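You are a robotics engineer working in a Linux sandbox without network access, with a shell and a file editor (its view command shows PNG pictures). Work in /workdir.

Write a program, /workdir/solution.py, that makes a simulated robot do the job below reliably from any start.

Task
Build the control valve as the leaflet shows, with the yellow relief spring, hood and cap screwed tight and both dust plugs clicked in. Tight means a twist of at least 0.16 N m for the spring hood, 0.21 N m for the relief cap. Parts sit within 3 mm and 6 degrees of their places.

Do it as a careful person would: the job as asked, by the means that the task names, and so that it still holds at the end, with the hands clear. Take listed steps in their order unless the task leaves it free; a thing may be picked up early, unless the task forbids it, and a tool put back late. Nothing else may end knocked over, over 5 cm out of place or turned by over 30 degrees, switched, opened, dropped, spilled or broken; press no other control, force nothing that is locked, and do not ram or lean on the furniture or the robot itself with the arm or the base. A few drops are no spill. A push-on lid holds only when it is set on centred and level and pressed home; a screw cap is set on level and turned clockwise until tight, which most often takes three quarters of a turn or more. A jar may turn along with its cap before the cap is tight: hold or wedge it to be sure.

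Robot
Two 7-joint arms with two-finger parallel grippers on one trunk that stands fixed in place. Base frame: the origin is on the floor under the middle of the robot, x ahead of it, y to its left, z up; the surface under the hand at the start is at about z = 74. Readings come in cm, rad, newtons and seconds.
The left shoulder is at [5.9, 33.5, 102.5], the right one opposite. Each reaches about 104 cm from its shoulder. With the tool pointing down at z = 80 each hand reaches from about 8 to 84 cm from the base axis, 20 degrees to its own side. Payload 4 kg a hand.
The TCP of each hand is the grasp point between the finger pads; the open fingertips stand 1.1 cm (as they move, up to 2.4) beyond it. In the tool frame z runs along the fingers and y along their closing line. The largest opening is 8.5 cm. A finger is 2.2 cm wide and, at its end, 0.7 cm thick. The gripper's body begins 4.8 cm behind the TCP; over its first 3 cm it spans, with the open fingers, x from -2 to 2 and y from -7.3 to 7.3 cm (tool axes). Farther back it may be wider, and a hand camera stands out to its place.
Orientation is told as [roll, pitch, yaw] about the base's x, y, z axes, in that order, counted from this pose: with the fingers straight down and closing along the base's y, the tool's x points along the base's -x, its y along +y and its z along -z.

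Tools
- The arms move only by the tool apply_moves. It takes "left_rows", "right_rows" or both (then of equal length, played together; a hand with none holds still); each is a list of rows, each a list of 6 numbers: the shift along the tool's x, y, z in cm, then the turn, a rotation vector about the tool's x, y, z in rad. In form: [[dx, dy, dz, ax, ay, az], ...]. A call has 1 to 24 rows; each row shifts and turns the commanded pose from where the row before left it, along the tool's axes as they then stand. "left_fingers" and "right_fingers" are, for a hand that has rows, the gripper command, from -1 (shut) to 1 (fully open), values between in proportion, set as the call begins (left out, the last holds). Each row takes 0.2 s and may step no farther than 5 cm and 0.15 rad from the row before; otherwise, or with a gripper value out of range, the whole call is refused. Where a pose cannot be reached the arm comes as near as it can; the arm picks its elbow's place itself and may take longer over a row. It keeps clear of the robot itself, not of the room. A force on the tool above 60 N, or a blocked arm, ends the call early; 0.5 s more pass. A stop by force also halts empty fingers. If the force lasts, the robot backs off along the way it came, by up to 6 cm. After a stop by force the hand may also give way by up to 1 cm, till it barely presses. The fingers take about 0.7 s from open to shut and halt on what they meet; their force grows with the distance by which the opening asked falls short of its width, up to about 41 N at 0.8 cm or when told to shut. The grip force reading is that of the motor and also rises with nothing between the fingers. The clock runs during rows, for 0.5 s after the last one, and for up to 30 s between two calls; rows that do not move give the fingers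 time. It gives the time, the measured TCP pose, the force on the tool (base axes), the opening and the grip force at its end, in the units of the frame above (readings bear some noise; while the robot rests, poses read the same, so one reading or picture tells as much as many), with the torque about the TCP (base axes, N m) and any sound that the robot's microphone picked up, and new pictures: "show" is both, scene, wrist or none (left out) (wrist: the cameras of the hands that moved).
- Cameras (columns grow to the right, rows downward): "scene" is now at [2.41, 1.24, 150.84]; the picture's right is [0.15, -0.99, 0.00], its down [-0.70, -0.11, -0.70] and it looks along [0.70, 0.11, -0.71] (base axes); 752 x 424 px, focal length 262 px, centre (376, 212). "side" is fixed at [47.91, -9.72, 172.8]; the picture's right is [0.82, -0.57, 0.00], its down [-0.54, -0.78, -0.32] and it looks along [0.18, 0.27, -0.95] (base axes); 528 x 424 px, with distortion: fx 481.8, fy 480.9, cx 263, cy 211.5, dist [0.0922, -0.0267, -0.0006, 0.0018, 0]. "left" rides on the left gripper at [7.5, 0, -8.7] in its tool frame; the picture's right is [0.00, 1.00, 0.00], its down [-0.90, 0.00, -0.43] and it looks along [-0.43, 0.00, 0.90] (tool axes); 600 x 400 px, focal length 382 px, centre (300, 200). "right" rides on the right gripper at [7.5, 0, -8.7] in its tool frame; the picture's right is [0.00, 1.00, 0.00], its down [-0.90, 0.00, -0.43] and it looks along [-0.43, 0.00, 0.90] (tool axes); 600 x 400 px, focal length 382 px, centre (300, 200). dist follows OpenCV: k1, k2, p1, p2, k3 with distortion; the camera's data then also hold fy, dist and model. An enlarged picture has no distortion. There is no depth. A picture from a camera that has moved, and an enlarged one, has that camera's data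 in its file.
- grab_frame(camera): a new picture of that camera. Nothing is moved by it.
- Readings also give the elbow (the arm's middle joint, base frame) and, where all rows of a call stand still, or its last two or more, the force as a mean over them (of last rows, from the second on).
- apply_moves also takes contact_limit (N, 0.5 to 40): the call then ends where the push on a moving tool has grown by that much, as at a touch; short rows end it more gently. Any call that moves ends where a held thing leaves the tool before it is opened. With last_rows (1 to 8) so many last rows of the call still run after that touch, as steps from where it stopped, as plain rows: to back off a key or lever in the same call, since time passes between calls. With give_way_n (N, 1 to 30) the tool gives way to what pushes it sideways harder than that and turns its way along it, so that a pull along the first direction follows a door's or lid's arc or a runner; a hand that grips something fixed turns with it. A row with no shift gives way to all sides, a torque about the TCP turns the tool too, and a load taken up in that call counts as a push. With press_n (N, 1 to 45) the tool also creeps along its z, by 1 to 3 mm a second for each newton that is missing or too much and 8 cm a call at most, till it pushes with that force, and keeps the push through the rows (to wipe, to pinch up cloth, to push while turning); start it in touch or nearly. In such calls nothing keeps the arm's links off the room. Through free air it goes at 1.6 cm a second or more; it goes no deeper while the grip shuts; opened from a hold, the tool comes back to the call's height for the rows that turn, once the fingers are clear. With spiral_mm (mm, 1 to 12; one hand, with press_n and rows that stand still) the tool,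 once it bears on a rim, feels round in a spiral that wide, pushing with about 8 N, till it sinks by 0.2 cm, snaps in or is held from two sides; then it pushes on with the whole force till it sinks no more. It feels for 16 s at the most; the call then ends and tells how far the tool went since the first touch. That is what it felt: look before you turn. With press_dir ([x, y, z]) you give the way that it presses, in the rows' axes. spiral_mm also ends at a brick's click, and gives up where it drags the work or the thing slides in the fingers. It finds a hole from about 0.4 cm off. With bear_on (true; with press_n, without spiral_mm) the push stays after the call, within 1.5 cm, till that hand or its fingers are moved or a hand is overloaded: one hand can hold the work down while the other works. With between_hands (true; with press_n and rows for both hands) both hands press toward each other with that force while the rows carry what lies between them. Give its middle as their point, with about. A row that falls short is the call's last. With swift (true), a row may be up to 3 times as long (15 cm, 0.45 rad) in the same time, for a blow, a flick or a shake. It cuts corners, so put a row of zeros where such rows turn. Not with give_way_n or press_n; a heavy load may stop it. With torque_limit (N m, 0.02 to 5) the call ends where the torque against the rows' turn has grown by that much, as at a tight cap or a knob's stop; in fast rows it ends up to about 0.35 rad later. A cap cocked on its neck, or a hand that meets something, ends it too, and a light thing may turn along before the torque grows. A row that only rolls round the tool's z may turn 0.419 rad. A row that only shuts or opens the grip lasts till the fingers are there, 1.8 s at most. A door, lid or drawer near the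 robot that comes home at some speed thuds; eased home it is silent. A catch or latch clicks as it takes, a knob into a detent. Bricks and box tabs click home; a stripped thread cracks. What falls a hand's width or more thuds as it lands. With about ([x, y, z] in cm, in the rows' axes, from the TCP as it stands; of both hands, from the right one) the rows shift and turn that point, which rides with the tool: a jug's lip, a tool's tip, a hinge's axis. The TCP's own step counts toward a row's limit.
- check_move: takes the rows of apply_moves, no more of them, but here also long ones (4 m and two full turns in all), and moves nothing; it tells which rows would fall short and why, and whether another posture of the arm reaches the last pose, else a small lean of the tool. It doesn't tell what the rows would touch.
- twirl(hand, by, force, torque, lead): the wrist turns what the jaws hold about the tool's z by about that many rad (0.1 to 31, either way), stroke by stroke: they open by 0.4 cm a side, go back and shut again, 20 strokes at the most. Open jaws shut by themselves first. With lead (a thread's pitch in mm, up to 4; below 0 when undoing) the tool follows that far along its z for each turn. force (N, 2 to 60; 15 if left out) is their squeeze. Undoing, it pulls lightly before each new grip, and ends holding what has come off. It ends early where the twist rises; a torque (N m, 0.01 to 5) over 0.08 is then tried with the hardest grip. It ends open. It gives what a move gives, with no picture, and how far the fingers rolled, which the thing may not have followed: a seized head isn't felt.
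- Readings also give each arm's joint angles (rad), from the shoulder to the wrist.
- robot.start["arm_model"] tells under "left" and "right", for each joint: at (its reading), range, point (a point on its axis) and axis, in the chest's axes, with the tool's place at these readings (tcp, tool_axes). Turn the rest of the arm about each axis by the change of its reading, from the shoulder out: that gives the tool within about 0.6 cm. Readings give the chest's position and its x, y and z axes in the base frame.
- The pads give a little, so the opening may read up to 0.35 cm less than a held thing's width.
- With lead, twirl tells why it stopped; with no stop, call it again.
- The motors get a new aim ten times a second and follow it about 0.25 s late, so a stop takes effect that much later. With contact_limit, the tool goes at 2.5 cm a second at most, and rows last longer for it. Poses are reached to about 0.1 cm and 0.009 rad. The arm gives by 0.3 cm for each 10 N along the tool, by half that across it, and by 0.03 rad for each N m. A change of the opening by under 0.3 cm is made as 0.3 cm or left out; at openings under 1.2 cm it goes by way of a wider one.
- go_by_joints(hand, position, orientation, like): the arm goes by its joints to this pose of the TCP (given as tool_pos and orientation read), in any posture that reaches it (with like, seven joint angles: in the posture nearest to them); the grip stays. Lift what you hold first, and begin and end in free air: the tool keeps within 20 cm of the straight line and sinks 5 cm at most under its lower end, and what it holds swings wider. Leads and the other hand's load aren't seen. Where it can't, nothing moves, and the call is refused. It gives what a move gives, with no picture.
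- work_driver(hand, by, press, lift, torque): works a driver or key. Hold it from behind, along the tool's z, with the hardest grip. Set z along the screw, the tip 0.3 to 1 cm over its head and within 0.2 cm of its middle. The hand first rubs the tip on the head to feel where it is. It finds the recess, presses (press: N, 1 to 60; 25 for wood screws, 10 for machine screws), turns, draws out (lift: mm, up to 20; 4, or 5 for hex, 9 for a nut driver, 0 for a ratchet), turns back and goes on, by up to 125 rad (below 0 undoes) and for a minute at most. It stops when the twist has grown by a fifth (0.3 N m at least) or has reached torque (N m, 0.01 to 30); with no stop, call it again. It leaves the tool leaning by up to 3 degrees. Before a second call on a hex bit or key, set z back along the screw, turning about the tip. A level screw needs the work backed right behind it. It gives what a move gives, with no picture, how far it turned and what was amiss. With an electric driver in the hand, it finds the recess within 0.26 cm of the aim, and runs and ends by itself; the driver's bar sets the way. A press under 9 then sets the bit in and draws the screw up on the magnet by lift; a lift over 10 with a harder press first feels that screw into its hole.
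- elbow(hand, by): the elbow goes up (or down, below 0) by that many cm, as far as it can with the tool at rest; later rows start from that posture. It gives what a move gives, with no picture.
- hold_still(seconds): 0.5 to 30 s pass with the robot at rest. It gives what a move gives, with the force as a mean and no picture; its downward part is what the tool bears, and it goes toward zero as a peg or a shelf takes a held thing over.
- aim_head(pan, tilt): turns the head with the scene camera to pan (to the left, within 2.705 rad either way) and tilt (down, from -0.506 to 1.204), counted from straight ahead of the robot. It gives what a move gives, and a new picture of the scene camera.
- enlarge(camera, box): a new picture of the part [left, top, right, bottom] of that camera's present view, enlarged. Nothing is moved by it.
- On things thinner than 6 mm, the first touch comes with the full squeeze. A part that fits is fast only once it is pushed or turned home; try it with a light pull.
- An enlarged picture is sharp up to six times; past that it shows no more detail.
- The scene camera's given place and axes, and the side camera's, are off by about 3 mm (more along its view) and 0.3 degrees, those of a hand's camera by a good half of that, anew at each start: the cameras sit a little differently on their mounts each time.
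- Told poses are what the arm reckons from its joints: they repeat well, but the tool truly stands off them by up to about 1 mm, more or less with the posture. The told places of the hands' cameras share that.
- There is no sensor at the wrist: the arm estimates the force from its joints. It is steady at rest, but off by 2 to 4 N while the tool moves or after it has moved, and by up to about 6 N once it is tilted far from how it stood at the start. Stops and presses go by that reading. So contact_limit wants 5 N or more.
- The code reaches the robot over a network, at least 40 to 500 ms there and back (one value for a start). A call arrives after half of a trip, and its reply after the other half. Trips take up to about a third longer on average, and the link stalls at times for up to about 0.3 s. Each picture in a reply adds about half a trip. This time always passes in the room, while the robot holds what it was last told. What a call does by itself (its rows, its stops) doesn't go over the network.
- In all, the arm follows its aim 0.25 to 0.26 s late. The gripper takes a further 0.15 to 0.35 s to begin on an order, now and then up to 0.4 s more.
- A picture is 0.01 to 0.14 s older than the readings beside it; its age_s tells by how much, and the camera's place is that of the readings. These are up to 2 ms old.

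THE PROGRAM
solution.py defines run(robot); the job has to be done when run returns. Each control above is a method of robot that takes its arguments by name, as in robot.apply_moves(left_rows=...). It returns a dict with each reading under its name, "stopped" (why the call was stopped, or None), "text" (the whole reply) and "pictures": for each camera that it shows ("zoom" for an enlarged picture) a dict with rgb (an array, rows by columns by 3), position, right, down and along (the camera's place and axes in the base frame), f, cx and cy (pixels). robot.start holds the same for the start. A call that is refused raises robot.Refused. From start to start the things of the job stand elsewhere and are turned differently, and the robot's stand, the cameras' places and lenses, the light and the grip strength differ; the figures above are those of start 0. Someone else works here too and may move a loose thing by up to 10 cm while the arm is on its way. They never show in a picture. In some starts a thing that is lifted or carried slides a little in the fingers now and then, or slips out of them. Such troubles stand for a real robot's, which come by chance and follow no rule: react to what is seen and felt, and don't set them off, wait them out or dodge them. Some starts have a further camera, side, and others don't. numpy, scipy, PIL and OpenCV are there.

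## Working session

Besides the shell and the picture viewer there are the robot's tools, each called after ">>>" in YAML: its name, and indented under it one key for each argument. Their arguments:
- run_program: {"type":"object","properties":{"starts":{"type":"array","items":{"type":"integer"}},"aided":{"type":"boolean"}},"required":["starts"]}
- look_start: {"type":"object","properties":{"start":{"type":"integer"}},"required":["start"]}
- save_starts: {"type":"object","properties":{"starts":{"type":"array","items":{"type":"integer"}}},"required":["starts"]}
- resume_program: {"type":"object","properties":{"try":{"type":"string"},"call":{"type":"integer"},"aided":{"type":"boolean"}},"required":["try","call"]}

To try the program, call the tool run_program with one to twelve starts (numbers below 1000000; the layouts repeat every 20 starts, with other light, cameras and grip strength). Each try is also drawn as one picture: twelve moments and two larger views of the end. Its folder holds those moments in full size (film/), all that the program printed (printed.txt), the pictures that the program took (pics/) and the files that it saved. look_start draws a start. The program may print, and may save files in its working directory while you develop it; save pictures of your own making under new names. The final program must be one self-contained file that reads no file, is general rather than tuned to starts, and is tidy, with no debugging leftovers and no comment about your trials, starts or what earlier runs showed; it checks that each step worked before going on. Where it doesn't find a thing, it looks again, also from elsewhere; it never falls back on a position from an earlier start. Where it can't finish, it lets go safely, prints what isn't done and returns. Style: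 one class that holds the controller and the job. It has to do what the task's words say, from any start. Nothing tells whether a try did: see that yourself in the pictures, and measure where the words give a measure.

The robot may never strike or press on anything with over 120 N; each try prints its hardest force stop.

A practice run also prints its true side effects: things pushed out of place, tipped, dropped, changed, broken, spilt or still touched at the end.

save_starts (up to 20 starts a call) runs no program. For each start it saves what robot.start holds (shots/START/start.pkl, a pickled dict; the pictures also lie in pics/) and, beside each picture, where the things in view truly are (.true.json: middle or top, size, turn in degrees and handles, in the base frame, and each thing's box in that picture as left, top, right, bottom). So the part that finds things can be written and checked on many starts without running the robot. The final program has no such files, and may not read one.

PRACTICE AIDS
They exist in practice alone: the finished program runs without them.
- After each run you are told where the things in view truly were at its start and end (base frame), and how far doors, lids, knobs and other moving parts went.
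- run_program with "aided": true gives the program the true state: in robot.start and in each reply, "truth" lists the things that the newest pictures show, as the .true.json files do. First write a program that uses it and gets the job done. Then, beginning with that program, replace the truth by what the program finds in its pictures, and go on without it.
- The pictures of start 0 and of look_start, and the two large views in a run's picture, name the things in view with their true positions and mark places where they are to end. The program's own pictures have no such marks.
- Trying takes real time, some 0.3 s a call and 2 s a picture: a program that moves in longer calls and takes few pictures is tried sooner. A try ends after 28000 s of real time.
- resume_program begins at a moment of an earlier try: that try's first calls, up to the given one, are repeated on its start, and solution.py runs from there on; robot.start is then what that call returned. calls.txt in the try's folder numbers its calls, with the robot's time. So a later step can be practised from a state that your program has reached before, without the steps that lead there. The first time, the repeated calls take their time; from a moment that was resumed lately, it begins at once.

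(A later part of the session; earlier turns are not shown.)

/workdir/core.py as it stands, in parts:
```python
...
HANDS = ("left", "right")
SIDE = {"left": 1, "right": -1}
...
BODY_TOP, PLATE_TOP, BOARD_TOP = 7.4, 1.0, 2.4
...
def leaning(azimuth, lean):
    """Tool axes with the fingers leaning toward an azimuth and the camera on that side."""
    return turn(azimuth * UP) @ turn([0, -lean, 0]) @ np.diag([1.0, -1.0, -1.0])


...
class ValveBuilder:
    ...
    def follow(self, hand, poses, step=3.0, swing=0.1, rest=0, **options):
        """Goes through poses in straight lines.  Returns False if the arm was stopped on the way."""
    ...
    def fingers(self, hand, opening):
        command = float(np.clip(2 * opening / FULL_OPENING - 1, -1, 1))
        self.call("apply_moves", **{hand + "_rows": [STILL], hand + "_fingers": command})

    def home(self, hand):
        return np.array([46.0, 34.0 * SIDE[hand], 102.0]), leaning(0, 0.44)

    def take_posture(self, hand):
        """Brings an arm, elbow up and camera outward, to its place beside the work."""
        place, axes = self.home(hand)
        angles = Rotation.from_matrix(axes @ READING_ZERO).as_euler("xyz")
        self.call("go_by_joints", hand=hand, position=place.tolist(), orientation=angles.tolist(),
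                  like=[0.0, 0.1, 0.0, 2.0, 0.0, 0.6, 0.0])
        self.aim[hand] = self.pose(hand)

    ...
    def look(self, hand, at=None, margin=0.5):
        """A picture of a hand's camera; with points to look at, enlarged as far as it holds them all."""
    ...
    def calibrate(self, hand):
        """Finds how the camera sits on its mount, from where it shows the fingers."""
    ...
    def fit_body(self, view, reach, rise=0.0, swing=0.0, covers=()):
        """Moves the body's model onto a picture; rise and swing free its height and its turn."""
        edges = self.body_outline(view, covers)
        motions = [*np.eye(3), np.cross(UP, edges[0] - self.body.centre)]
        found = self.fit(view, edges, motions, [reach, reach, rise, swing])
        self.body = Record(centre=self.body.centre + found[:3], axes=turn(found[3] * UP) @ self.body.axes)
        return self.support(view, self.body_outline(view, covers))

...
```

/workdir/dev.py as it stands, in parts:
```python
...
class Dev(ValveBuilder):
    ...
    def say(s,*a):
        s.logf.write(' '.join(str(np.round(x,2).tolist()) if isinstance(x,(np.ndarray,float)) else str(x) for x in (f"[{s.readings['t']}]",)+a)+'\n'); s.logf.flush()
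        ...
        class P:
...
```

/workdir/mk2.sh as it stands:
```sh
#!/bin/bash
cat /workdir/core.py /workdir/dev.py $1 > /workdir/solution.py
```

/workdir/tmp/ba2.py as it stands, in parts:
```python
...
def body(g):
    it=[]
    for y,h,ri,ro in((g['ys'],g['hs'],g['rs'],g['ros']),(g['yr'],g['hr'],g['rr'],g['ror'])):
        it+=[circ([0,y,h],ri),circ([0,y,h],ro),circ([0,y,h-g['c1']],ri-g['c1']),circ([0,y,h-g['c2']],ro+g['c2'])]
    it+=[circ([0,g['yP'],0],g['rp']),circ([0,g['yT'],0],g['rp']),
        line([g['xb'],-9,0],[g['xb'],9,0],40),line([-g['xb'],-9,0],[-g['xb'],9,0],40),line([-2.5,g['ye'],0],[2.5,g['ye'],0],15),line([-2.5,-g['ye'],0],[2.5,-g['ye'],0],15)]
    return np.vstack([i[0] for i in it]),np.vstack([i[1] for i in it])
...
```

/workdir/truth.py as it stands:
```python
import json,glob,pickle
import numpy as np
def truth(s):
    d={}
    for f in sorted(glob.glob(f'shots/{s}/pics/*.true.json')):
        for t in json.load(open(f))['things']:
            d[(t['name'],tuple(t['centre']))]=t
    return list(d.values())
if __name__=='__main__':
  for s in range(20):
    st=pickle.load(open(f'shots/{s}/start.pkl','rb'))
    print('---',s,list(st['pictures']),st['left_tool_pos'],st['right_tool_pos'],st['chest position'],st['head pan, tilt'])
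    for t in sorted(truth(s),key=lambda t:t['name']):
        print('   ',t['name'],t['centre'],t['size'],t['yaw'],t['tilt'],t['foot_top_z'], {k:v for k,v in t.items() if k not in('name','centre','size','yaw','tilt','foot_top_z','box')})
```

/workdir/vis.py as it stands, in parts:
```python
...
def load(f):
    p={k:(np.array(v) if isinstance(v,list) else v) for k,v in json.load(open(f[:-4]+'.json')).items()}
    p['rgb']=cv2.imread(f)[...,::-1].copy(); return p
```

View /workdir/tmp/m.png

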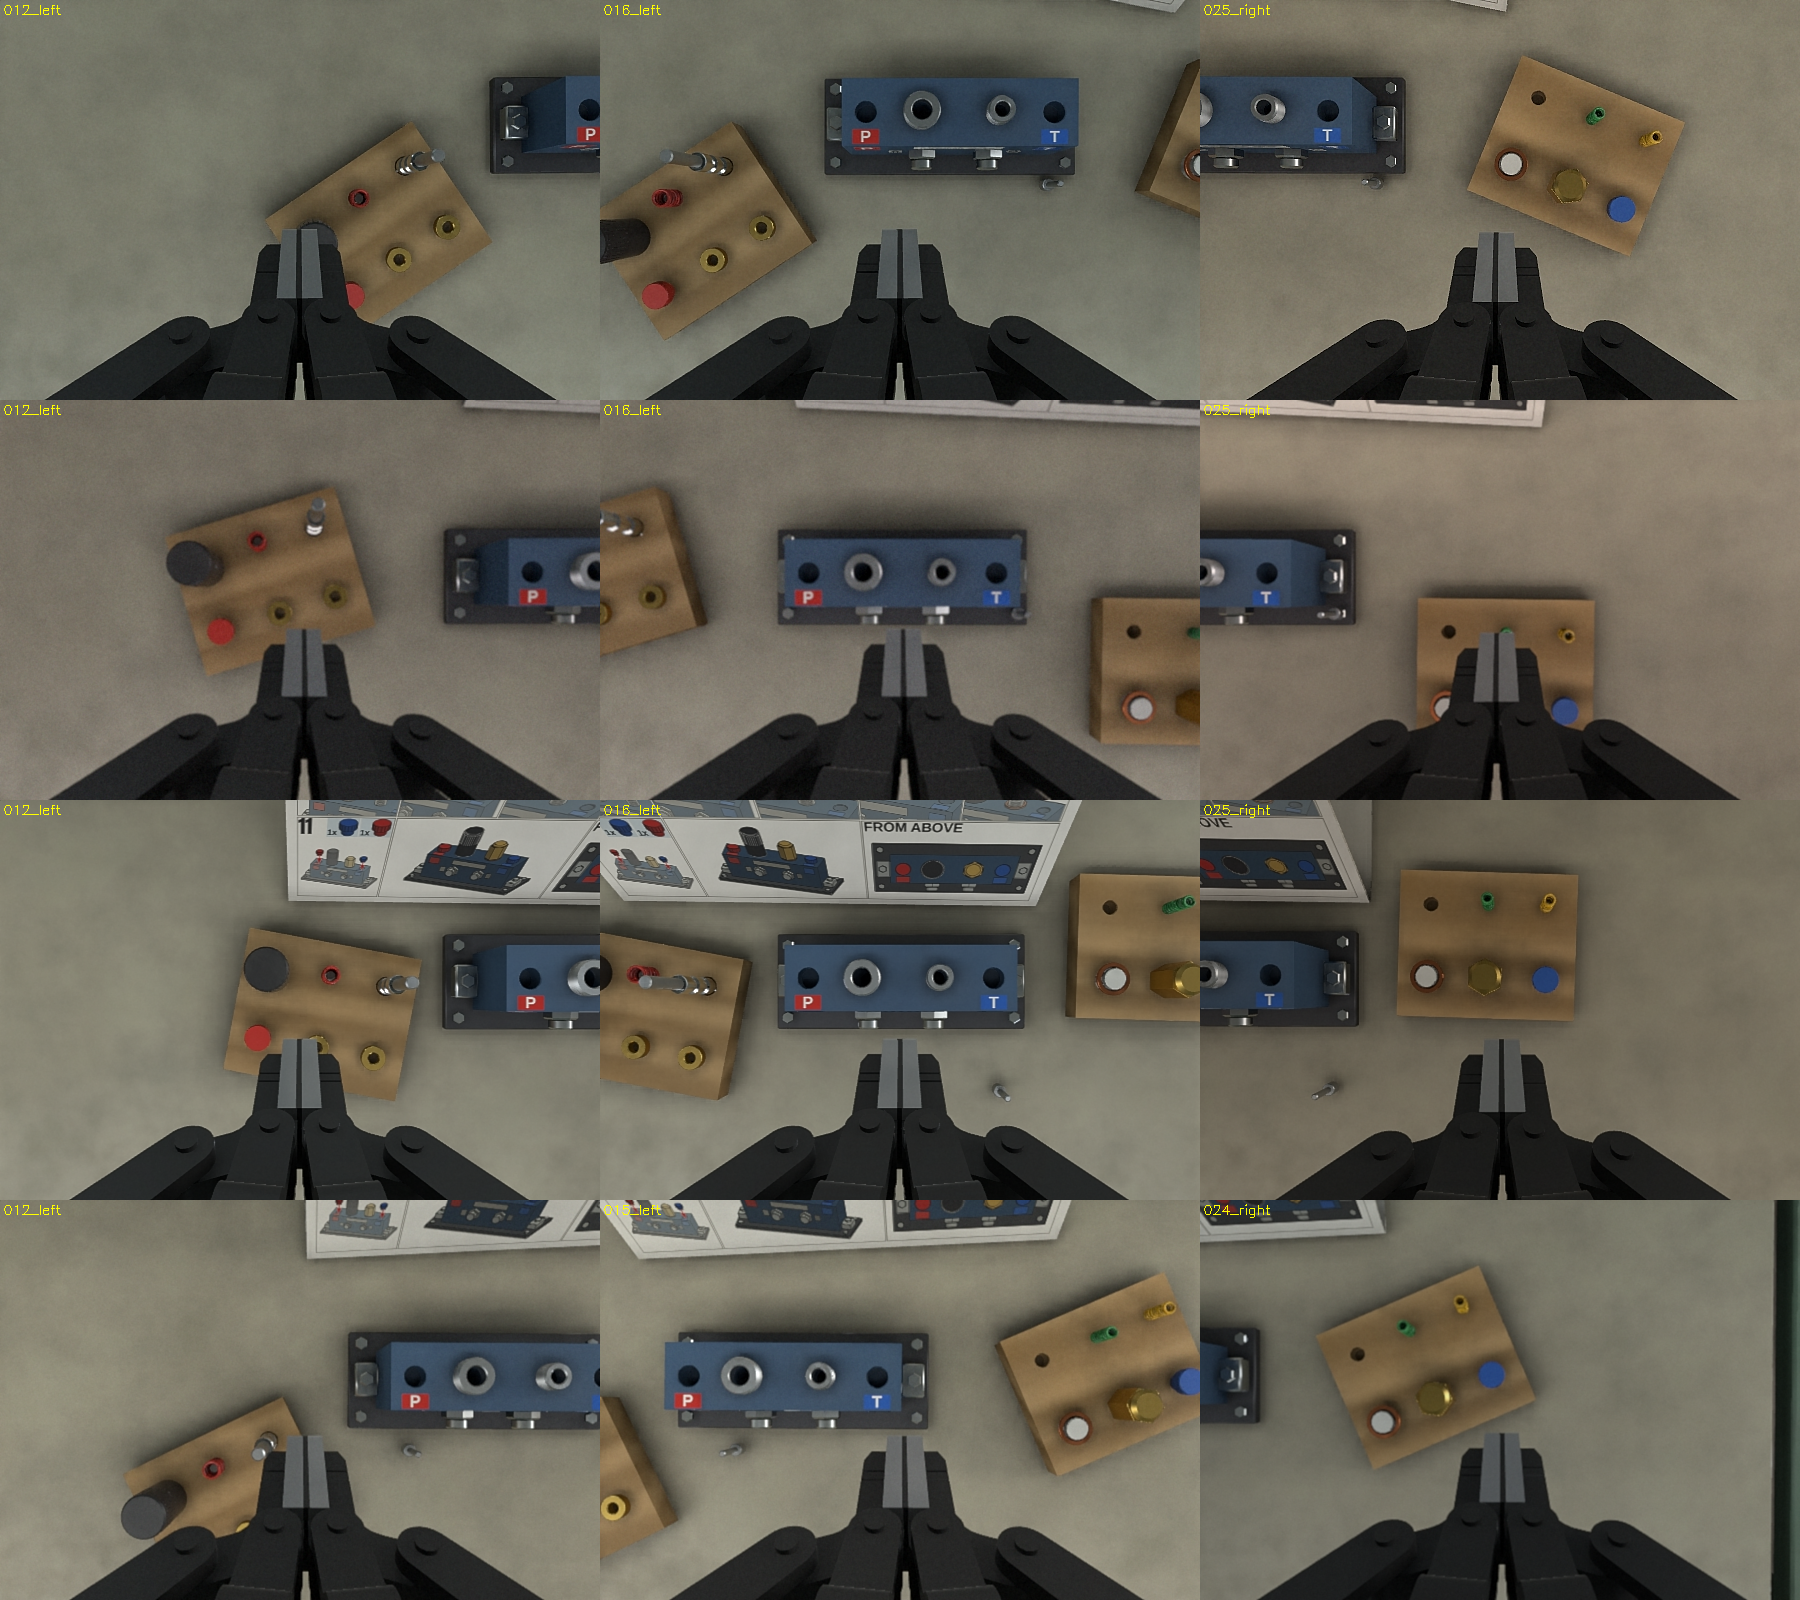

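```bash
cd /workdir && python3 - <<'E'
import truth,pickle,numpy as np
for s in range(20):
    T=truth.truth(s)
    st=pickle.load(open(f'shots/{s}/start.pkl','rb'))
    print(s,[ (t['centre'],t['size'],t['yaw'],t['tilt'],t['foot_top_z']) for t in T if 'leaf' in t['name']], [round(st['pictures'][h]['f']) for h in('left','right')], st['chest position'])
print(set(t['name'] for s in range(20) for t in truth.truth(s)))
for t in truth.truth(0): print(t['name'],t['size'],t['foot_top_z'])
E
cat runs/013_start5/log.txt | cut -c1-420 | head -40; cat tmp/plantest.py
```

```text
0 [] [382, 382] [0.01, 0.02, 102.49]
1 [] [382, 382] [0.0, -0.0, 102.47]
2 [] [382, 382] [-0.02, -0.0, 102.48]
3 [] [382, 382] [-0.01, 0.02, 102.48]
4 [] [382, 382] [0.01, -0.01, 102.47]
5 [] [382, 382] [0.01, 0.01, 102.47]
6 [] [382, 382] [0.01, 0.01, 102.48]
7 [] [382, 382] [-0.01, -0.0, 102.47]
8 [] [382, 382] [-0.0, -0.01, 102.49]
9 [] [382, 382] [0.01, 0.01, 102.49]
10 [] [382, 382] [-0.01, -0.0, 102.49]
11 [([88.6, 12.2, 87.3], [42.0, 19.3, 26.5], -91.0, 0, [74.0, 100.5])] [382, 382] [-0.01, -0.01, 102.49]
12 [] [382, 382] [-0.01, -0.01, 102.47]
13 [] [382, 382] [0.01, 0.01, 102.45]
14 [] [382, 382] [-0.0, -0.0, 102.48]
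15 [] [382, 382] [0.02, -0.01, 102.47]
16 [] [382, 382] [0.01, 0.02, 102.49]
17 [] [382, 382] [-0.0, 0.01, 102.49]
18 [] [382, 382] [0.0, 0.01, 102.49]
19 [] [382, 382] [-0.01, -0.01, 102.48]
{'blue dust plug', 'green relief spring', 'yellow relief spring', 'spring hood', 'relief parts board', 'spool parts board', 'red dust plug', 'spring collar', 'valve spool', 'relief cap', 'centring spring', 'relief poppet', 'leaflet', 'copper washer'}
valve spool [1.6, 1.6, 11.0] [74.5, 85.5]
spring collar [2.3, 2.3, 0.8] [76.4, 77.2]
centring spring [1.7, 1.6, 2.4] [76.4, 78.8]
spring collar [2.3, 2.3, 0.8] [76.4, 77.2]
relief poppet [1.2, 1.2, 4.2] [74.0, 78.2]
yellow relief spring [1.1, 1.1, 3.0] [76.4, 79.4]
copper washer [3.1, 3.1, 0.3] [77.2, 77.5]
spring hood [3.7, 3.7, 5.8] [76.4, 82.2]
relief cap [2.9, 3.3, 3.7] [76.4, 80.1]
red dust plug [2.4, 2.4, 1.9] [76.4, 78.3]
blue dust plug [2.4, 2.4, 1.9] [76.4, 78.3]
relief parts board [17.0, 14.0, 3.8] [74.0, 77.8]
green relief spring [1.1, 1.1, 3.0] [76.4, 79.4]
[358.7] rest [0.03, -0.03, 1.14]
[366.2]    ! apply_moves stopped in row 6 (right hand): the force on the tool changed by as muc []
[366.2] touch [0.2, 0, 0] [0.24, 0.03, 1.14] [1.3, -1.1, -0.2]
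[383.5]    ! apply_moves  ['the right tool went since the first touch: [-0.27, -0.03, -0.38]']
[383.5] spiral [-0.03, 0.02, 0.78] [-1.5, 4.8, 2.2] 
[383.5]    sp cap v1 TRUTH-model [-0.11, -0.02, 0.09] tilt 0 | fit [-0.02, -0.0, -0.09] -0.87 0.88 w 2.88
[394.5]    ! apply_moves stopped in row 7 (right hand): the force on the tool changed by as muc []
[394.5] touch [-0.2, 0, 0] [-0.18, 0.02, 1.08] [0.5, -0.2, 0.6]
[412.4]    ! apply_moves  ['the right tool went since the first touch: [0.15, -0.01, -0.35]']
[412.4] spiral [-0.04, 0.03, 0.74] [0.5, 0.4, 6.5] 
[412.4]    sp cap v2 TRUTH-model [-0.09, -0.01, 0.13] tilt 0 | fit [-0.0, 0.01, -0.1] -0.76 0.84 w 2.88
[420.3]    ! apply_moves stopped in row 6 (right hand): the force on the tool changed by as muc []
[420.3] touch [0, 0.25, 0] [-0.03, 0.23, 1.07] [1.6, -0.4, 0.8]
[437.6]    ! apply_moves  ['the right tool went since the first touch: [-0.03, -0.22, -0.34]']
[437.6] spiral [-0.03, 0.01, 0.72] [3.1, 0.2, 5.2] 
[437.6]    sp cap v3 TRUTH-model [-0.13, -0.04, 0.15] tilt 0 | fit [0.01, 0.01, -0.13] -0.18 0.89 w 2.88
[447.1]    ! apply_moves stopped in row 7 (right hand): the force on the tool changed by as muc []
[447.1] touch [0, -0.25, 0] [-0.04, -0.27, 1.02] [1.9, -1.6, -0.7]
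[464.4]    ! apply_moves  ['the right tool went since the first touch: [-0.06, -0.03, -0.01]']
[464.4] spiral [-0.04, -0.25, 1.03] [1.3, 1.0, 6.3] 
[464.4]    sp cap v4 TRUTH-model [-0.17, -0.03, 0.25] tilt 0 | fit [-0.0, 0.01, -0.16] -0.71 0.88 w 2.88
[473.9]    ! apply_moves stopped in row 7 (right hand): the force on the tool changed by as muc []
[473.9] touch [0.25, 0.2, 0] [0.27, 0.17, 0.99] [1.0, -0.1, -0.3]
[491.2]    ! apply_moves  ['the right tool went since the first touch: [0.06, 0.09, -0.03]']
[491.2] spiral [0.35, 0.27, 0.96] [2.8, 3.2, 6.3] 
[491.2]    sp cap v5 TRUTH-model [-0.19, -0.04, 0.28] tilt 2 | fit [-0.03, 0.01, -0.22] -2.53 0.9 w 2.88
[491.2]    SLIDE corrected by truth
[500.8]    ! apply_moves stopped in row 7 (right hand): the force on the tool changed by as muc []
[500.8] touch [0, 0, 0] [-0.03, -0.05, 1.01] [1.5, 0.0, -1.3]
[507.5]    ! apply_moves stopped in row 2 (right hand): it sank and bears again, or is held from two sides; the commanded pose is now the measured one ['the right tool went since the first touch: [-0.01, 0.12, -0.35]']
[507.5] spiral [-0.03, 0.06, 0.64] [1.7, -0.4, -0.7] 
[507.5]    sp cap v6 TRUTH-model [-0.16, -0.03, 0.21] tilt 0 | fit [0.03, -0.0, -0.18] 0.06 0.86 w 2.88
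[513.3] stroke cap 0 True 60.05 [1.7, -0.3, 3.9] 2.88
[525.3] stroke cap 1 True 59.75 [-1.9, -1.7, 5.2] 2.88
[536.9] stroke cap 2 True 60.01 [-1.3, 2.0, -0.1] 2.88
[548.7] stroke cap 3 True 60.28 [0.2, 0.0, 0.8] 2.88
[559.5] stroke cap 4 True 60.07 [0.1, -0.1, -0.1] 2.88
[570.7] stroke cap 5 True 60.06 [-0.5, 2.3, -0.3] 2.91
[581.5] stroke cap 6 True 59.86 [2.6, 1.3, -0.1] 2.91
[592.3] stroke cap 7 True 60.07 [-0.4, -0.3, 0.1] 2.88
import sys,time; sys.path.insert(0,'.')
from core import *
import pickle
from truth import truth
TRUE={'spool':'valve spool','collar':'spring collar','centring spring':'centring spring','hood':'spring hood','poppet':'relief poppet','relief spring':'yellow relief spring','washer':'copper washer','cap':'relief cap','red plug':'red dust plug','blue plug':'blue dust plug'}
INV={v:k for k,v in TRUE.items()}; INV['green relief spring']='relief spring'
BY=[(70.9,9.9),(71,5),(71,0),(76,-.4),(71,5),(71,5),(71,5),(71,5),(71,5),(71,5),(71,15),(71,5),(71,5),(71,5),(70.5,13),(71,14),(71,5),(71,15),(71,10),(71,10)]
for k in range(20):
    st=pickle.load(open(f'shots/{k}/start.pkl','rb')); s=ValveBuilder(Record(start=st)); s.table=74.; s.body=Record(centre=np.r_[BY[k],81.4],axes=np.eye(3))
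    for t in truth(k):
        if t['name'] in INV: s.loose.append(Record(name=INV[t['name']],foot=np.r_[t['centre'][:2],t['foot_top_z'][0]],flats=np.radians(t['yaw']+90),green='green' in t['name']))
    out=[];t0=time.time()
    for step in STEPS:
        it=[i for i in s.loose if i.name==step.name and not i.green][0]
        c,h,l=s.plan(it,step)
        out.append(f"{h[0]}{l:.2f}/{np.degrees(s.pick_azimuth(h,l,it)[0]):.0f}/{np.degrees(s.place_azimuth(h,s.nominal_hold(step.name,l),step)[0]):.0f}"+(f'({c:.0f})' if c>1.5 else '') if np.isfinite(c) else 'XXXX')
        s.loose=[i for i in s.loose if i is not it]; s.fitted.append(Record(name=step.name,seat=step.seat,foot=s.seat(step.seat)+step.rest*UP))
    print(k,*[o.replace('0.','') for o in out],round(time.time()-t0))
```

```bash
cd /workdir
cat > exp/e10.py <<'E'
def run(robot):
    s=Dev(robot); V=[]
    def keep(v,tag): V.append(dict(tag=tag,image=v.image.astype('u1'),**{k:getattr(v,k) for k in('hand','f','centre','eye','axes','tool','tool_axes','opening')}))
    for h in HANDS: s.take_posture(h)
    for h in HANDS: s.say('calib',s.calibrate(h),s.lens[h].shift,s.lens[h].roll*10); s.fingers(h,0)
    h='left'
    s.follow(h,[(np.array([60.,10,104.]),leaning(0,.44))],rest=2); v=s.look(h); keep(v,'first')
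    im=v.soft; m=((im[...,2]>1.35*im[...,0])&(im[...,2]>1.12*im[...,1])).astype('u1'); m=cv2.morphologyEx(m,cv2.MORPH_CLOSE,np.ones((7,7)))
    n,l,st,c=cv2.connectedComponentsWithStats(m); k=1+st[1:,4].argmax(); px=np.argwhere(l==k)[:,::-1]
    r=np.c_[(px-v.centre)/v.f,np.ones(len(px))]@v.axes.T; P=v.eye+r*((81.4-v.eye[2])/r[:,2:])
    c=cv2.minAreaRect(P[:,:2].astype('f4'))[0]
    s.body=Record(centre=np.r_[c,81.4],axes=np.eye(3)); s.say('rough body',np.array(c))
    s.follow(h,[(np.array([c[0]-7,c[1],94.]),leaning(0,.44))],rest=2)
    v=s.look(h); keep(v,'body'); s.say('body',s.fit_body(v,1.5,.6,.05),s.fit_body(v,.1,.2,.01),s.body.centre,s.body.axes[0])
    s.table=s.body.centre[2]-BODY_TOP; c=s.body.centre
    for h in HANDS:
        for dx,dy in((-23,12),(-11,12),(1,12),(1,36),(-11,36),(-23,36)):
            s.follow(h,[(np.array([c[0]+dx,c[1]+SIDE[h]*dy,95.]),leaning(0,.44))],step=4.5,rest=2); v=s.look(h); keep(v,'grid')
        s.follow(h,[s.home(h)])
    pickle.dump(dict(views=V,truth=s.truth,body=s.body),open('survey.pkl','wb'))
E
./mk2.sh exp/e10.py
```

```text
(no output)
```

>>> run_program:
  starts: [0,1,2,3,4,5,6,7,8,9]
  aided: true

```text
start 0: the program ran to its end; ended at 58 s after 38 calls; force stops 0; side effects: none; picture: runs/014_start0/film.png
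truly, at the start (base frame, cm): valve spool middle [74.4, 31.1, 80.0], turned -66.0 degrees; spring collar middle [68.0, 28.3, 76.8], turned -66.0 degrees; centring spring middle [72.2, 36.2, 77.6], turned -66.0 degrees; spring collar middle [65.8, 33.4, 76.8], turned -66.0 degrees; relief poppet middle [84.9, 16.8, 76.1], turned -176.0 degrees; yellow relief spring middle [73.6, -23.6, 77.9], turned -112.0 degrees; copper washer middle [71.1, -10.8, 77.3], turned -112.0 degrees; spring hood middle [69.2, 41.0, 79.3], turned -66.0 degrees; relief cap middle [69.1, -15.9, 78.2], turned -112.0 degrees; red dust plug middle [63.6, 38.5, 77.3], turned -66.0 degrees; blue dust plug middle [67.1, -21.0, 77.3], turned -112.0 degrees; relief parts board middle [72.1, -17.1, 75.9], turned -112.0 degrees; green relief spring middle [75.6, -18.5, 77.9], turned -112.0 degrees
truly, at the end (base frame, cm): valve spool middle [74.4, 31.1, 80.0], turned -66.0 degrees; spring collar middle [68.0, 28.3, 76.8], turned -66.0 degrees; centring spring middle [72.2, 36.2, 77.6], turned -66.0 degrees; spring collar middle [65.8, 33.4, 76.8], turned -66.0 degrees; relief poppet middle [84.9, 16.8, 76.1], turned -176.0 degrees; yellow relief spring middle [73.6, -23.6, 77.9], turned -112.0 degrees; copper washer middle [71.1, -10.8, 77.3], turned -112.0 degrees; spring hood middle [69.2, 41.0, 79.3], turned -66.0 degrees; relief cap middle [69.1, -15.9, 78.2], turned -112.0 degrees; red dust plug middle [63.6, 38.5, 77.3], turned -66.0 degrees; blue dust plug middle [67.1, -21.0, 77.3], turned -112.0 degrees; spool parts board middle [68.7, 34.7, 75.8], turned -66.0 degrees; relief parts board middle [72.1, -17.1, 75.9], turned -112.0 degrees; green relief spring middle [75.6, -18.5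, 77.9], turned -112.0 degrees

start 1: the program ran to its end; ended at 57 s after 38 calls; force stops 0; side effects: none; picture: runs/014_start1/film.png
truly, at the start (base frame, cm): valve spool middle [74.5, 27.3, 80.0], turned -79.0 degrees; spring collar middle [67.6, 26.0, 76.8], turned -79.0 degrees; centring spring middle [73.5, 32.7, 77.6], turned -79.0 degrees; spring collar middle [66.6, 31.4, 76.8], turned -79.0 degrees; relief poppet middle [84.9, 3.9, 76.1], turned 92.0 degrees; yellow relief spring middle [75.8, -25.9, 77.9], turned -98.0 degrees; copper washer middle [70.4, -14.1, 77.3], turned -98.0 degrees; spring hood middle [71.7, 38.1, 79.3], turned -79.0 degrees; relief cap middle [69.6, -19.5, 78.2], turned -98.0 degrees; red dust plug middle [65.6, 36.9, 77.3], turned -79.0 degrees; blue dust plug middle [68.8, -24.9, 77.3], turned -98.0 degrees; spool parts board middle [69.8, 32.0, 75.8], turned -79.0 degrees
truly, at the end (base frame, cm): valve spool middle [74.5, 27.3, 80.0], turned -79.0 degrees; spring collar middle [67.6, 26.0, 76.8], turned -79.0 degrees; centring spring middle [73.5, 32.7, 77.6], turned -79.0 degrees; spring collar middle [66.6, 31.4, 76.8], turned -79.0 degrees; relief poppet middle [84.9, 3.9, 76.1], turned 92.0 degrees; yellow relief spring middle [75.8, -25.9, 77.9], turned -98.0 degrees; copper washer middle [70.4, -14.1, 77.3], turned -98.0 degrees; spring hood middle [71.7, 38.1, 79.3], turned -79.0 degrees; relief cap middle [69.6, -19.5, 78.2], turned -98.0 degrees; red dust plug middle [65.6, 36.9, 77.3], turned -79.0 degrees; blue dust plug middle [68.8, -24.9, 77.3], turned -98.0 degrees; spool parts board middle [69.8, 32.0, 75.8], turned -79.0 degrees; relief parts board middle [72.8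, -20.0, 75.9], turned -98.0 degrees; green relief spring middle [76.5, -20.5, 77.9], turned -98.0 degrees

start 2: the program ran to its end; ended at 58 s after 38 calls; force stops 0; side effects: none; picture: runs/014_start2/film.png
truly, at the start (base frame, cm): valve spool middle [70.7, 25.1, 80.0], turned -55.0 degrees; spring collar middle [65.0, 21.1, 76.8], turned -55.0 degrees; centring spring middle [67.5, 29.6, 77.6], turned -55.0 degrees; spring collar middle [61.8, 25.6, 76.8], turned -55.0 degrees; relief poppet middle [77.8, 5.7, 76.1], turned 153.0 degrees; yellow relief spring middle [74.2, -32.4, 77.9], turned -77.0 degrees; copper washer middle [64.9, -23.2, 77.3], turned -77.0 degrees; spring hood middle [63.6, 33.7, 79.3], turned -55.0 degrees; relief cap middle [66.1, -28.6, 78.2], turned -77.0 degrees; red dust plug middle [58.5, 30.2, 77.3], turned -55.0 degrees; blue dust plug middle [67.4, -33.9, 77.3], turned -77.0 degrees; spool parts board middle [64.4, 27.4, 75.8], turned -55.0 degrees; relief parts board middle [69.3, -27.9, 75.9], turned -77.0 degrees; green relief spring middle [73.0, -27.0, 77.9], turned -77.0 degrees
truly, at the end (base frame, cm): valve spool middle [70.7, 25.1, 80.0], turned -55.0 degrees; spring collar middle [65.0, 21.1, 76.8], turned -55.0 degrees; centring spring middle [67.5, 29.6, 77.6], turned -55.0 degrees; spring collar middle [61.8, 25.6, 76.8], turned -55.0 degrees; relief poppet middle [77.8, 5.7, 76.1], turned 153.0 degrees; yellow relief spring middle [74.2, -32.4, 77.9], turned -77.0 degrees; copper washer middle [64.9, -23.2, 77.3], turned -77.0 degrees; spring hood middle [63.6, 33.7, 79.3], turned -55.0 degrees; relief cap middle [66.1, -28.6, 78.2], turned -77.0 degrees; red dust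 plug middle [58.5, 30.2, 77.3], turned -55.0 degrees; blue dust plug middle [67.4, -33.9, 77.3], turned -77.0 degrees; spool parts board middle [64.4, 27.4, 75.8], turned -55.0 degrees; relief parts board middle [69.3, -27.9, 75.9], turned -77.0 degrees; green relief spring middle [73.0, -27.0, 77.9], turned -77.0 degrees

start 3: the program ran to its end; ended at 58 s after 38 calls; force stops 0; side effects: none; picture: runs/014_start3/film.png
truly, at the start (base frame, cm): valve spool middle [71.9, 21.8, 80.0], turned -57.0 degrees; spring collar middle [66.0, 18.0, 76.8], turned -57.0 degrees; centring spring middle [68.9, 26.4, 77.6], turned -57.0 degrees; spring collar middle [63.0, 22.6, 76.8], turned -57.0 degrees; relief poppet middle [70.2, -9.7, 76.1], turned -106.0 degrees; yellow relief spring middle [74.3, -36.0, 77.9], turned -112.0 degrees; copper washer middle [71.9, -23.1, 77.3], turned -112.0 degrees; spring hood middle [65.1, 30.6, 79.3], turned -57.0 degrees; relief cap middle [69.9, -28.2, 78.2], turned -112.0 degrees; red dust plug middle [59.9, 27.2, 77.3], turned -57.0 degrees; blue dust plug middle [67.8, -33.3, 77.3], turned -112.0 degrees; spool parts board middle [65.7, 24.3, 75.8], turned -57.0 degrees; relief parts board middle [72.8, -29.5, 75.9], turned -112.0 degrees; green relief spring middle [76.3, -30.9, 77.9], turned -112.0 degrees
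truly, at the end (base frame, cm): valve spool middle [71.9, 21.8, 80.0], turned -57.0 degrees; spring collar middle [66.0, 18.0, 76.8], turned -57.0 degrees; centring spring middle [68.9, 26.4, 77.6], turned -57.0 degrees; spring collar middle [63.0, 22.6, 76.8], turned -57.0 degrees; relief poppet middle [70.2, -9.7, 76.1], turned -106.0 degrees; yellow relief spring middle [74.3, -36.0, 77.9], turned -112.0 degrees; copper washer middle [71.9, -23.1, 77.3], turned -112.0 degrees; spring hood middle [65.1, 30.6, 79.3], turned -57.0 degrees; relief cap middle [69.9, -28.2, 78.2], turned -112.0 degrees; red dust plug middle [59.9, 27.2, 77.3], turned -57.0 degrees; blue dust plug middle [67.8, -33.3, 77.3], turned -112.0 degrees; spool parts board middle [65.7, 24.3, 75.8], turned -57.0 degrees; relief parts board middle [72.8, -29.5, 75.9], turned -112.0 degrees; green relief spring middle [76.3, -30.9, 77.9], turned -112.0 degrees

start 4: the program ran to its end; ended at 59 s after 38 calls; force stops 0; side effects: none; picture: runs/014_start4/film.png
truly, at the start (base frame, cm): valve spool middle [72.2, 26.4, 80.0], turned -61.0 degrees; spring collar middle [66.1, 22.9, 76.8], turned -61.0 degrees; centring spring middle [69.5, 31.1, 77.6], turned -61.0 degrees; spring collar middle [63.4, 27.7, 76.8], turned -61.0 degrees; relief poppet middle [53.9, -8.2, 76.1], turned 141.0 degrees; yellow relief spring middle [61.6, -25.1, 77.9], turned -103.0 degrees; copper washer middle [57.3, -12.7, 77.3], turned -103.0 degrees; spring hood middle [66.1, 35.6, 79.3], turned -61.0 degrees; relief cap middle [56.1, -18.1, 78.2], turned -103.0 degrees; red dust plug middle [60.7, 32.6, 77.3], turned -61.0 degrees; blue dust plug middle [54.8, -23.5, 77.3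], turned -103.0 degrees; green relief spring middle [62.9, -19.7, 77.9], turned -103.0 degrees; relief parts board middle [59.2, -18.8, 75.9], turned -103.0 degrees; spool parts board middle [66.2, 29.3, 75.8], turned -61.0 degrees
truly, at the end (base frame, cm): valve spool middle [72.2, 26.4, 80.0], turned -61.0 degrees; spring collar middle [66.1, 22.9, 76.8], turned -61.0 degrees; centring spring middle [69.5, 31.1, 77.6], turned -61.0 degrees; spring collar middle [63.4, 27.7, 76.8], turned -61.0 degrees; relief poppet middle [53.9, -8.2, 76.1], turned 141.0 degrees; yellow relief spring middle [61.6, -25.1, 77.9], turned -103.0 degrees; copper washer middle [57.3, -12.7, 77.3], turned -103.0 degrees; spring hood middle [66.1, 35.6, 79.3], turned -61.0 degrees; relief cap middle [56.1, -18.1, 78.2], turned -103.0 degrees; red dust plug middle [60.7, 32.6, 77.3], turned -61.0 degrees; blue dust plug middle [54.8, -23.5, 77.3], turned -103.0 degrees; green relief spring middle [62.9, -19.7, 77.9], turned -103.0 degrees; relief parts board middle [59.2, -18.8, 75.9], turned -103.0 degrees; spool parts board middle [66.2, 29.3, 75.8], turned -61.0 degrees

start 5: the program ran to its end; ended at 58 s after 38 calls; force stops 0; side effects: none; picture: runs/014_start5/film.png
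truly, at the start (base frame, cm): valve spool middle [70.0, 29.0, 80.0], turned -86.0 degrees; spring collar middle [63.0, 28.5, 76.8], turned -86.0 degrees; centring spring middle [69.6, 34.5, 77.6], turned -86.0 degrees; spring collar middle [62.6, 34.0, 76.8], turned -86.0 degrees; relief poppet middle [60.2, 7.1, 76.1], turned -142.0 degrees; yellow relief spring middle [72.8, -28.3, 77.9], turned -71.0 degrees; copper washer middle [62.7, -20.2, 77.3], turned -71.0 degrees; spring hood middle [68.5, 40.0, 79.3], turned -86.0 degrees; relief cap middle [64.4, -25.4, 78.2], turned -71.0 degrees; red dust plug middle [62.3, 39.6, 77.3], turned -86.0 degrees; blue dust plug middle [66.2, -30.6, 77.3], turned -71.0 degrees; relief parts board middle [67.5, -24.3, 75.9], turned -71.0 degrees; green relief spring middle [71.1, -23.1, 77.9], turned -71.0 degrees
truly, at the end (base frame, cm): valve spool middle [70.0, 29.0, 80.0], turned -86.0 degrees; spring collar middle [63.0, 28.5, 76.8], turned -86.0 degrees; centring spring middle [69.6, 34.5, 77.6], turned -86.0 degrees; spring collar middle [62.6, 34.0, 76.8], turned -86.0 degrees; relief poppet middle [60.2, 7.1, 76.1], turned -142.0 degrees; yellow relief spring middle [72.8, -28.3, 77.9], turned -71.0 degrees; copper washer middle [62.7, -20.2, 77.3], turned -71.0 degrees; spring hood middle [68.5, 40.0, 79.3], turned -86.0 degrees; relief cap middle [64.4, -25.4, 78.2], turned -71.0 degrees; red dust plug middle [62.3, 39.6, 77.3], turned -86.0 degrees; blue dust plug middle [66.2, -30.6, 77.3], turned -71.0 degrees; spool parts board middle [65.8, 34.2, 75.8], turned -86.0 degrees; relief parts board middle [67.5, -24.3, 75.9], turned -71.0 degrees; green relief spring middle [71.1, -23.1, 77.9], turned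 -71.0 degrees

start 6: the program ran to its end; ended at 51 s after 38 calls; force stops 0; side effects: none; picture: runs/014_start6/film.png
truly, at the start (base frame, cm): valve spool middle [70.2, 25.6, 80.0], turned -70.0 degrees; spring collar middle [63.6, 23.2, 76.8], turned -70.0 degrees; centring spring middle [68.3, 30.8, 77.6], turned -70.0 degrees; spring collar middle [61.7, 28.4, 76.8], turned -70.0 degrees; relief poppet middle [62.6, -18.0, 76.1], turned 21.0 degrees; yellow relief spring middle [77.8, -30.1, 77.9], turned -90.0 degrees; copper washer middle [70.8, -19.1, 77.3], turned -90.0 degrees; spring hood middle [65.6, 35.7, 79.3], turned -70.0 degrees; relief cap middle [70.8, -24.6, 78.2], turned -90.0 degrees; red dust plug middle [59.8, 33.6, 77.3], turned -70.0 degrees; blue dust plug middle [70.8, -30.1, 77.3], turned -90.0 degrees; relief parts board middle [74.0, -24.6, 75.9], turned -90.0 degrees; green relief spring middle [77.8, -24.6, 77.9], turned -90.0 degrees; spool parts board middle [64.7, 29.5, 75.8], turned -70.0 degrees
truly, at the end (base frame, cm): valve spool middle [70.2, 25.6, 80.0], turned -70.0 degrees; spring collar middle [63.6, 23.2, 76.8], turned -70.0 degrees; centring spring middle [68.3, 30.8, 77.6], turned -70.0 degrees; spring collar middle [61.7, 28.4, 76.8], turned -70.0 degrees; relief poppet middle [62.6, -18.0, 76.1], turned 21.0 degrees; yellow relief spring middle [77.8, -30.1, 77.9], turned -90.0 degrees; copper washer middle [70.8, -19.1, 77.3], turned -90.0 degrees; spring hood middle [65.6, 35.7, 79.3], turned -70.0 degrees; relief cap middle [70.8, -24.6, 78.2], turned -90.0 degrees; red dust plug middle [59.8, 33.6, 77.3], turned -70.0 degrees; blue dust plug middle [70.8, -30.1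, 77.3], turned -90.0 degrees; spool parts board middle [64.7, 29.5, 75.8], turned -70.0 degrees; relief parts board middle [74.0, -24.6, 75.9], turned -90.0 degrees; green relief spring middle [77.8, -24.6, 77.9], turned -90.0 degrees

start 7: the program ran to its end; ended at 52 s after 38 calls; force stops 0; side effects: none; picture: runs/014_start7/film.png
truly, at the start (base frame, cm): valve spool middle [59.9, 17.0, 80.0], turned -110.0 degrees; spring collar middle [53.3, 19.4, 76.8], turned -110.0 degrees; centring spring middle [61.8, 22.2, 77.6], turned -110.0 degrees; spring collar middle [55.2, 24.6, 76.8], turned -110.0 degrees; relief poppet middle [58.9, -25.5, 76.1], turned 115.0 degrees; yellow relief spring middle [80.7, -24.6, 77.9], turned -89.0 degrees; copper washer middle [73.6, -13.7, 77.3], turned -89.0 degrees; spring hood middle [62.9, 27.7, 79.3], turned -110.0 degrees; relief cap middle [73.7, -19.2, 78.2], turned -89.0 degrees; red dust plug middle [57.1, 29.8, 77.3], turned -110.0 degrees; blue dust plug middle [73.7, -24.7, 77.3], turned -89.0 degrees; spool parts board middle [58.2, 23.5, 75.8], turned -110.0 degrees; relief parts board middle [76.9, -19.2, 75.9], turned -89.0 degrees; green relief spring middle [80.7, -19.1, 77.9], turned -89.0 degrees
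truly, at the end (base frame, cm): valve spool middle [59.9, 17.0, 80.0], turned -110.0 degrees; spring collar middle [53.3, 19.4, 76.8], turned -110.0 degrees; centring spring middle [61.8, 22.2, 77.6], turned -110.0 degrees; spring collar middle [55.2, 24.6, 76.8], turned -110.0 degrees; relief poppet middle [58.9, -25.5, 76.1], turned 115.0 degrees; yellow relief spring middle [80.7, -24.6, 77.9], turned -89.0 degrees; copper washer middle [73.6, -13.7, 77.3], turned -89.0 degrees; spring hood middle [62.9, 27.7, 79.3], turned -110.0 degrees; relief cap middle [73.7, -19.2, 78.2], turned -89.0 degrees; red dust plug middle [57.1, 29.8, 77.3], turned -110.0 degrees; blue dust plug middle [73.7, -24.7, 77.3], turned -89.0 degrees; spool parts board middle [58.2, 23.5, 75.8], turned -110.0 degrees; relief parts board middle [76.9, -19.2, 75.9], turned -89.0 degrees; green relief spring middle [80.7, -19.1, 77.9], turned -89.0 degrees

start 8: the program ran to its end; ended at 58 s after 38 calls; force stops 0; side effects: none; picture: runs/014_start8/film.png
truly, at the start (base frame, cm): valve spool middle [75.7, 30.8, 80.0], turned -73.0 degrees; spring collar middle [69.0, 28.8, 76.8], turned -73.0 degrees; centring spring middle [74.1, 36.0, 77.6], turned -73.0 degrees; spring collar middle [67.4, 34.1, 76.8], turned -73.0 degrees; relief poppet middle [67.4, -6.2, 77.1], turned 81.0 degrees; yellow relief spring middle [65.6, -28.3, 77.9], turned -91.0 degrees; copper washer middle [58.7, -17.2, 77.3], turned -91.0 degrees; spring hood middle [71.8, 41.2, 79.3], turned -73.0 degrees; relief cap middle [58.6, -22.7, 78.2], turned -91.0 degrees; red dust plug middle [65.8, 39.4, 77.3], turned -73.0 degrees; blue dust plug middle [58.6, -28.2, 77.3],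 turned -91.0 degrees; green relief spring middle [65.6, -22.8, 77.9], turned -91.0 degrees; relief parts board middle [61.8, -22.7, 75.9], turned -91.0 degrees; spool parts board middle [70.5, 35.0, 75.8], turned -73.0 degrees
truly, at the end (base frame, cm): valve spool middle [75.7, 30.8, 80.0], turned -73.0 degrees; spring collar middle [69.0, 28.8, 76.8], turned -73.0 degrees; centring spring middle [74.1, 36.0, 77.6], turned -73.0 degrees; spring collar middle [67.4, 34.1, 76.8], turned -73.0 degrees; relief poppet middle [67.4, -6.2, 77.1], turned 81.0 degrees; yellow relief spring middle [65.6, -28.3, 77.9], turned -91.0 degrees; copper washer middle [58.7, -17.2, 77.3], turned -91.0 degrees; spring hood middle [71.8, 41.2, 79.3], turned -73.0 degrees; relief cap middle [58.6, -22.7, 78.2], turned -91.0 degrees; red dust plug middle [65.8, 39.4, 77.3], turned -73.0 degrees; blue dust plug middle [58.6, -28.2, 77.3], turned -91.0 degrees; green relief spring middle [65.6, -22.8, 77.9], turned -91.0 degrees; relief parts board middle [61.8, -22.7, 75.9], turned -91.0 degrees; spool parts board middle [70.5, 35.0, 75.8], turned -73.0 degrees

start 9: the program ran to its end; ended at 56 s after 38 calls; force stops 0; side effects: none; picture: runs/014_start9/film.png
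truly, at the start (base frame, cm): valve spool middle [72.4, 28.9, 80.0], turned -77.0 degrees; spring collar middle [65.6, 27.3, 76.8], turned -77.0 degrees; centring spring middle [71.1, 34.3, 77.6], turned -77.0 degrees; spring collar middle [64.3, 32.7, 76.8], turned -77.0 degrees; relief poppet middle [73.5, -6.3, 77.1], turned -26.0 degrees; yellow relief spring middle [78.2, -27.4, 77.9], turned -96.0 degrees; copper washer middle [72.5, -15.7, 77.3], turned -96.0 degrees; spring hood middle [69.1, 39.6, 79.3], turned -77.0 degrees; relief cap middle [71.9, -21.1, 78.2], turned -96.0 degrees; red dust plug middle [63.0, 38.2, 77.3], turned -77.0 degrees; blue dust plug middle [71.3, -26.6, 77.3], turned -96.0 degrees; spool parts board middle [67.4, 33.4, 75.8], turned -77.0 degrees; relief parts board middle [75.1, -21.5, 75.9], turned -96.0 degrees; green relief spring middle [78.8, -21.9, 77.9], turned -96.0 degrees
truly, at the end (base frame, cm): valve spool middle [72.4, 28.9, 80.0], turned -77.0 degrees; spring collar middle [65.6, 27.3, 76.8], turned -77.0 degrees; centring spring middle [71.1, 34.3, 77.6], turned -77.0 degrees; spring collar middle [64.3, 32.7, 76.8], turned -77.0 degrees; relief poppet middle [73.5, -6.3, 77.1], turned -26.0 degrees; yellow relief spring middle [78.2, -27.4, 77.9], turned -96.0 degrees; copper washer middle [72.5, -15.7, 77.3], turned -96.0 degrees; spring hood middle [69.1, 39.6, 79.3], turned -77.0 degrees; relief cap middle [71.9, -21.1, 78.2], turned -96.0 degrees; red dust plug middle [63.0, 38.2, 77.3], turned -77.0 degrees; blue dust plug middle [71.3, -26.6, 77.3], turned -96.0 degrees; spool parts board middle [67.4, 33.4, 75.8], turned -77.0 degrees; relief parts board middle [75.1, -21.5, 75.9], turned -96.0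 degrees; green relief spring middle [78.8, -21.9, 77.9], turned -96.0 degrees
```

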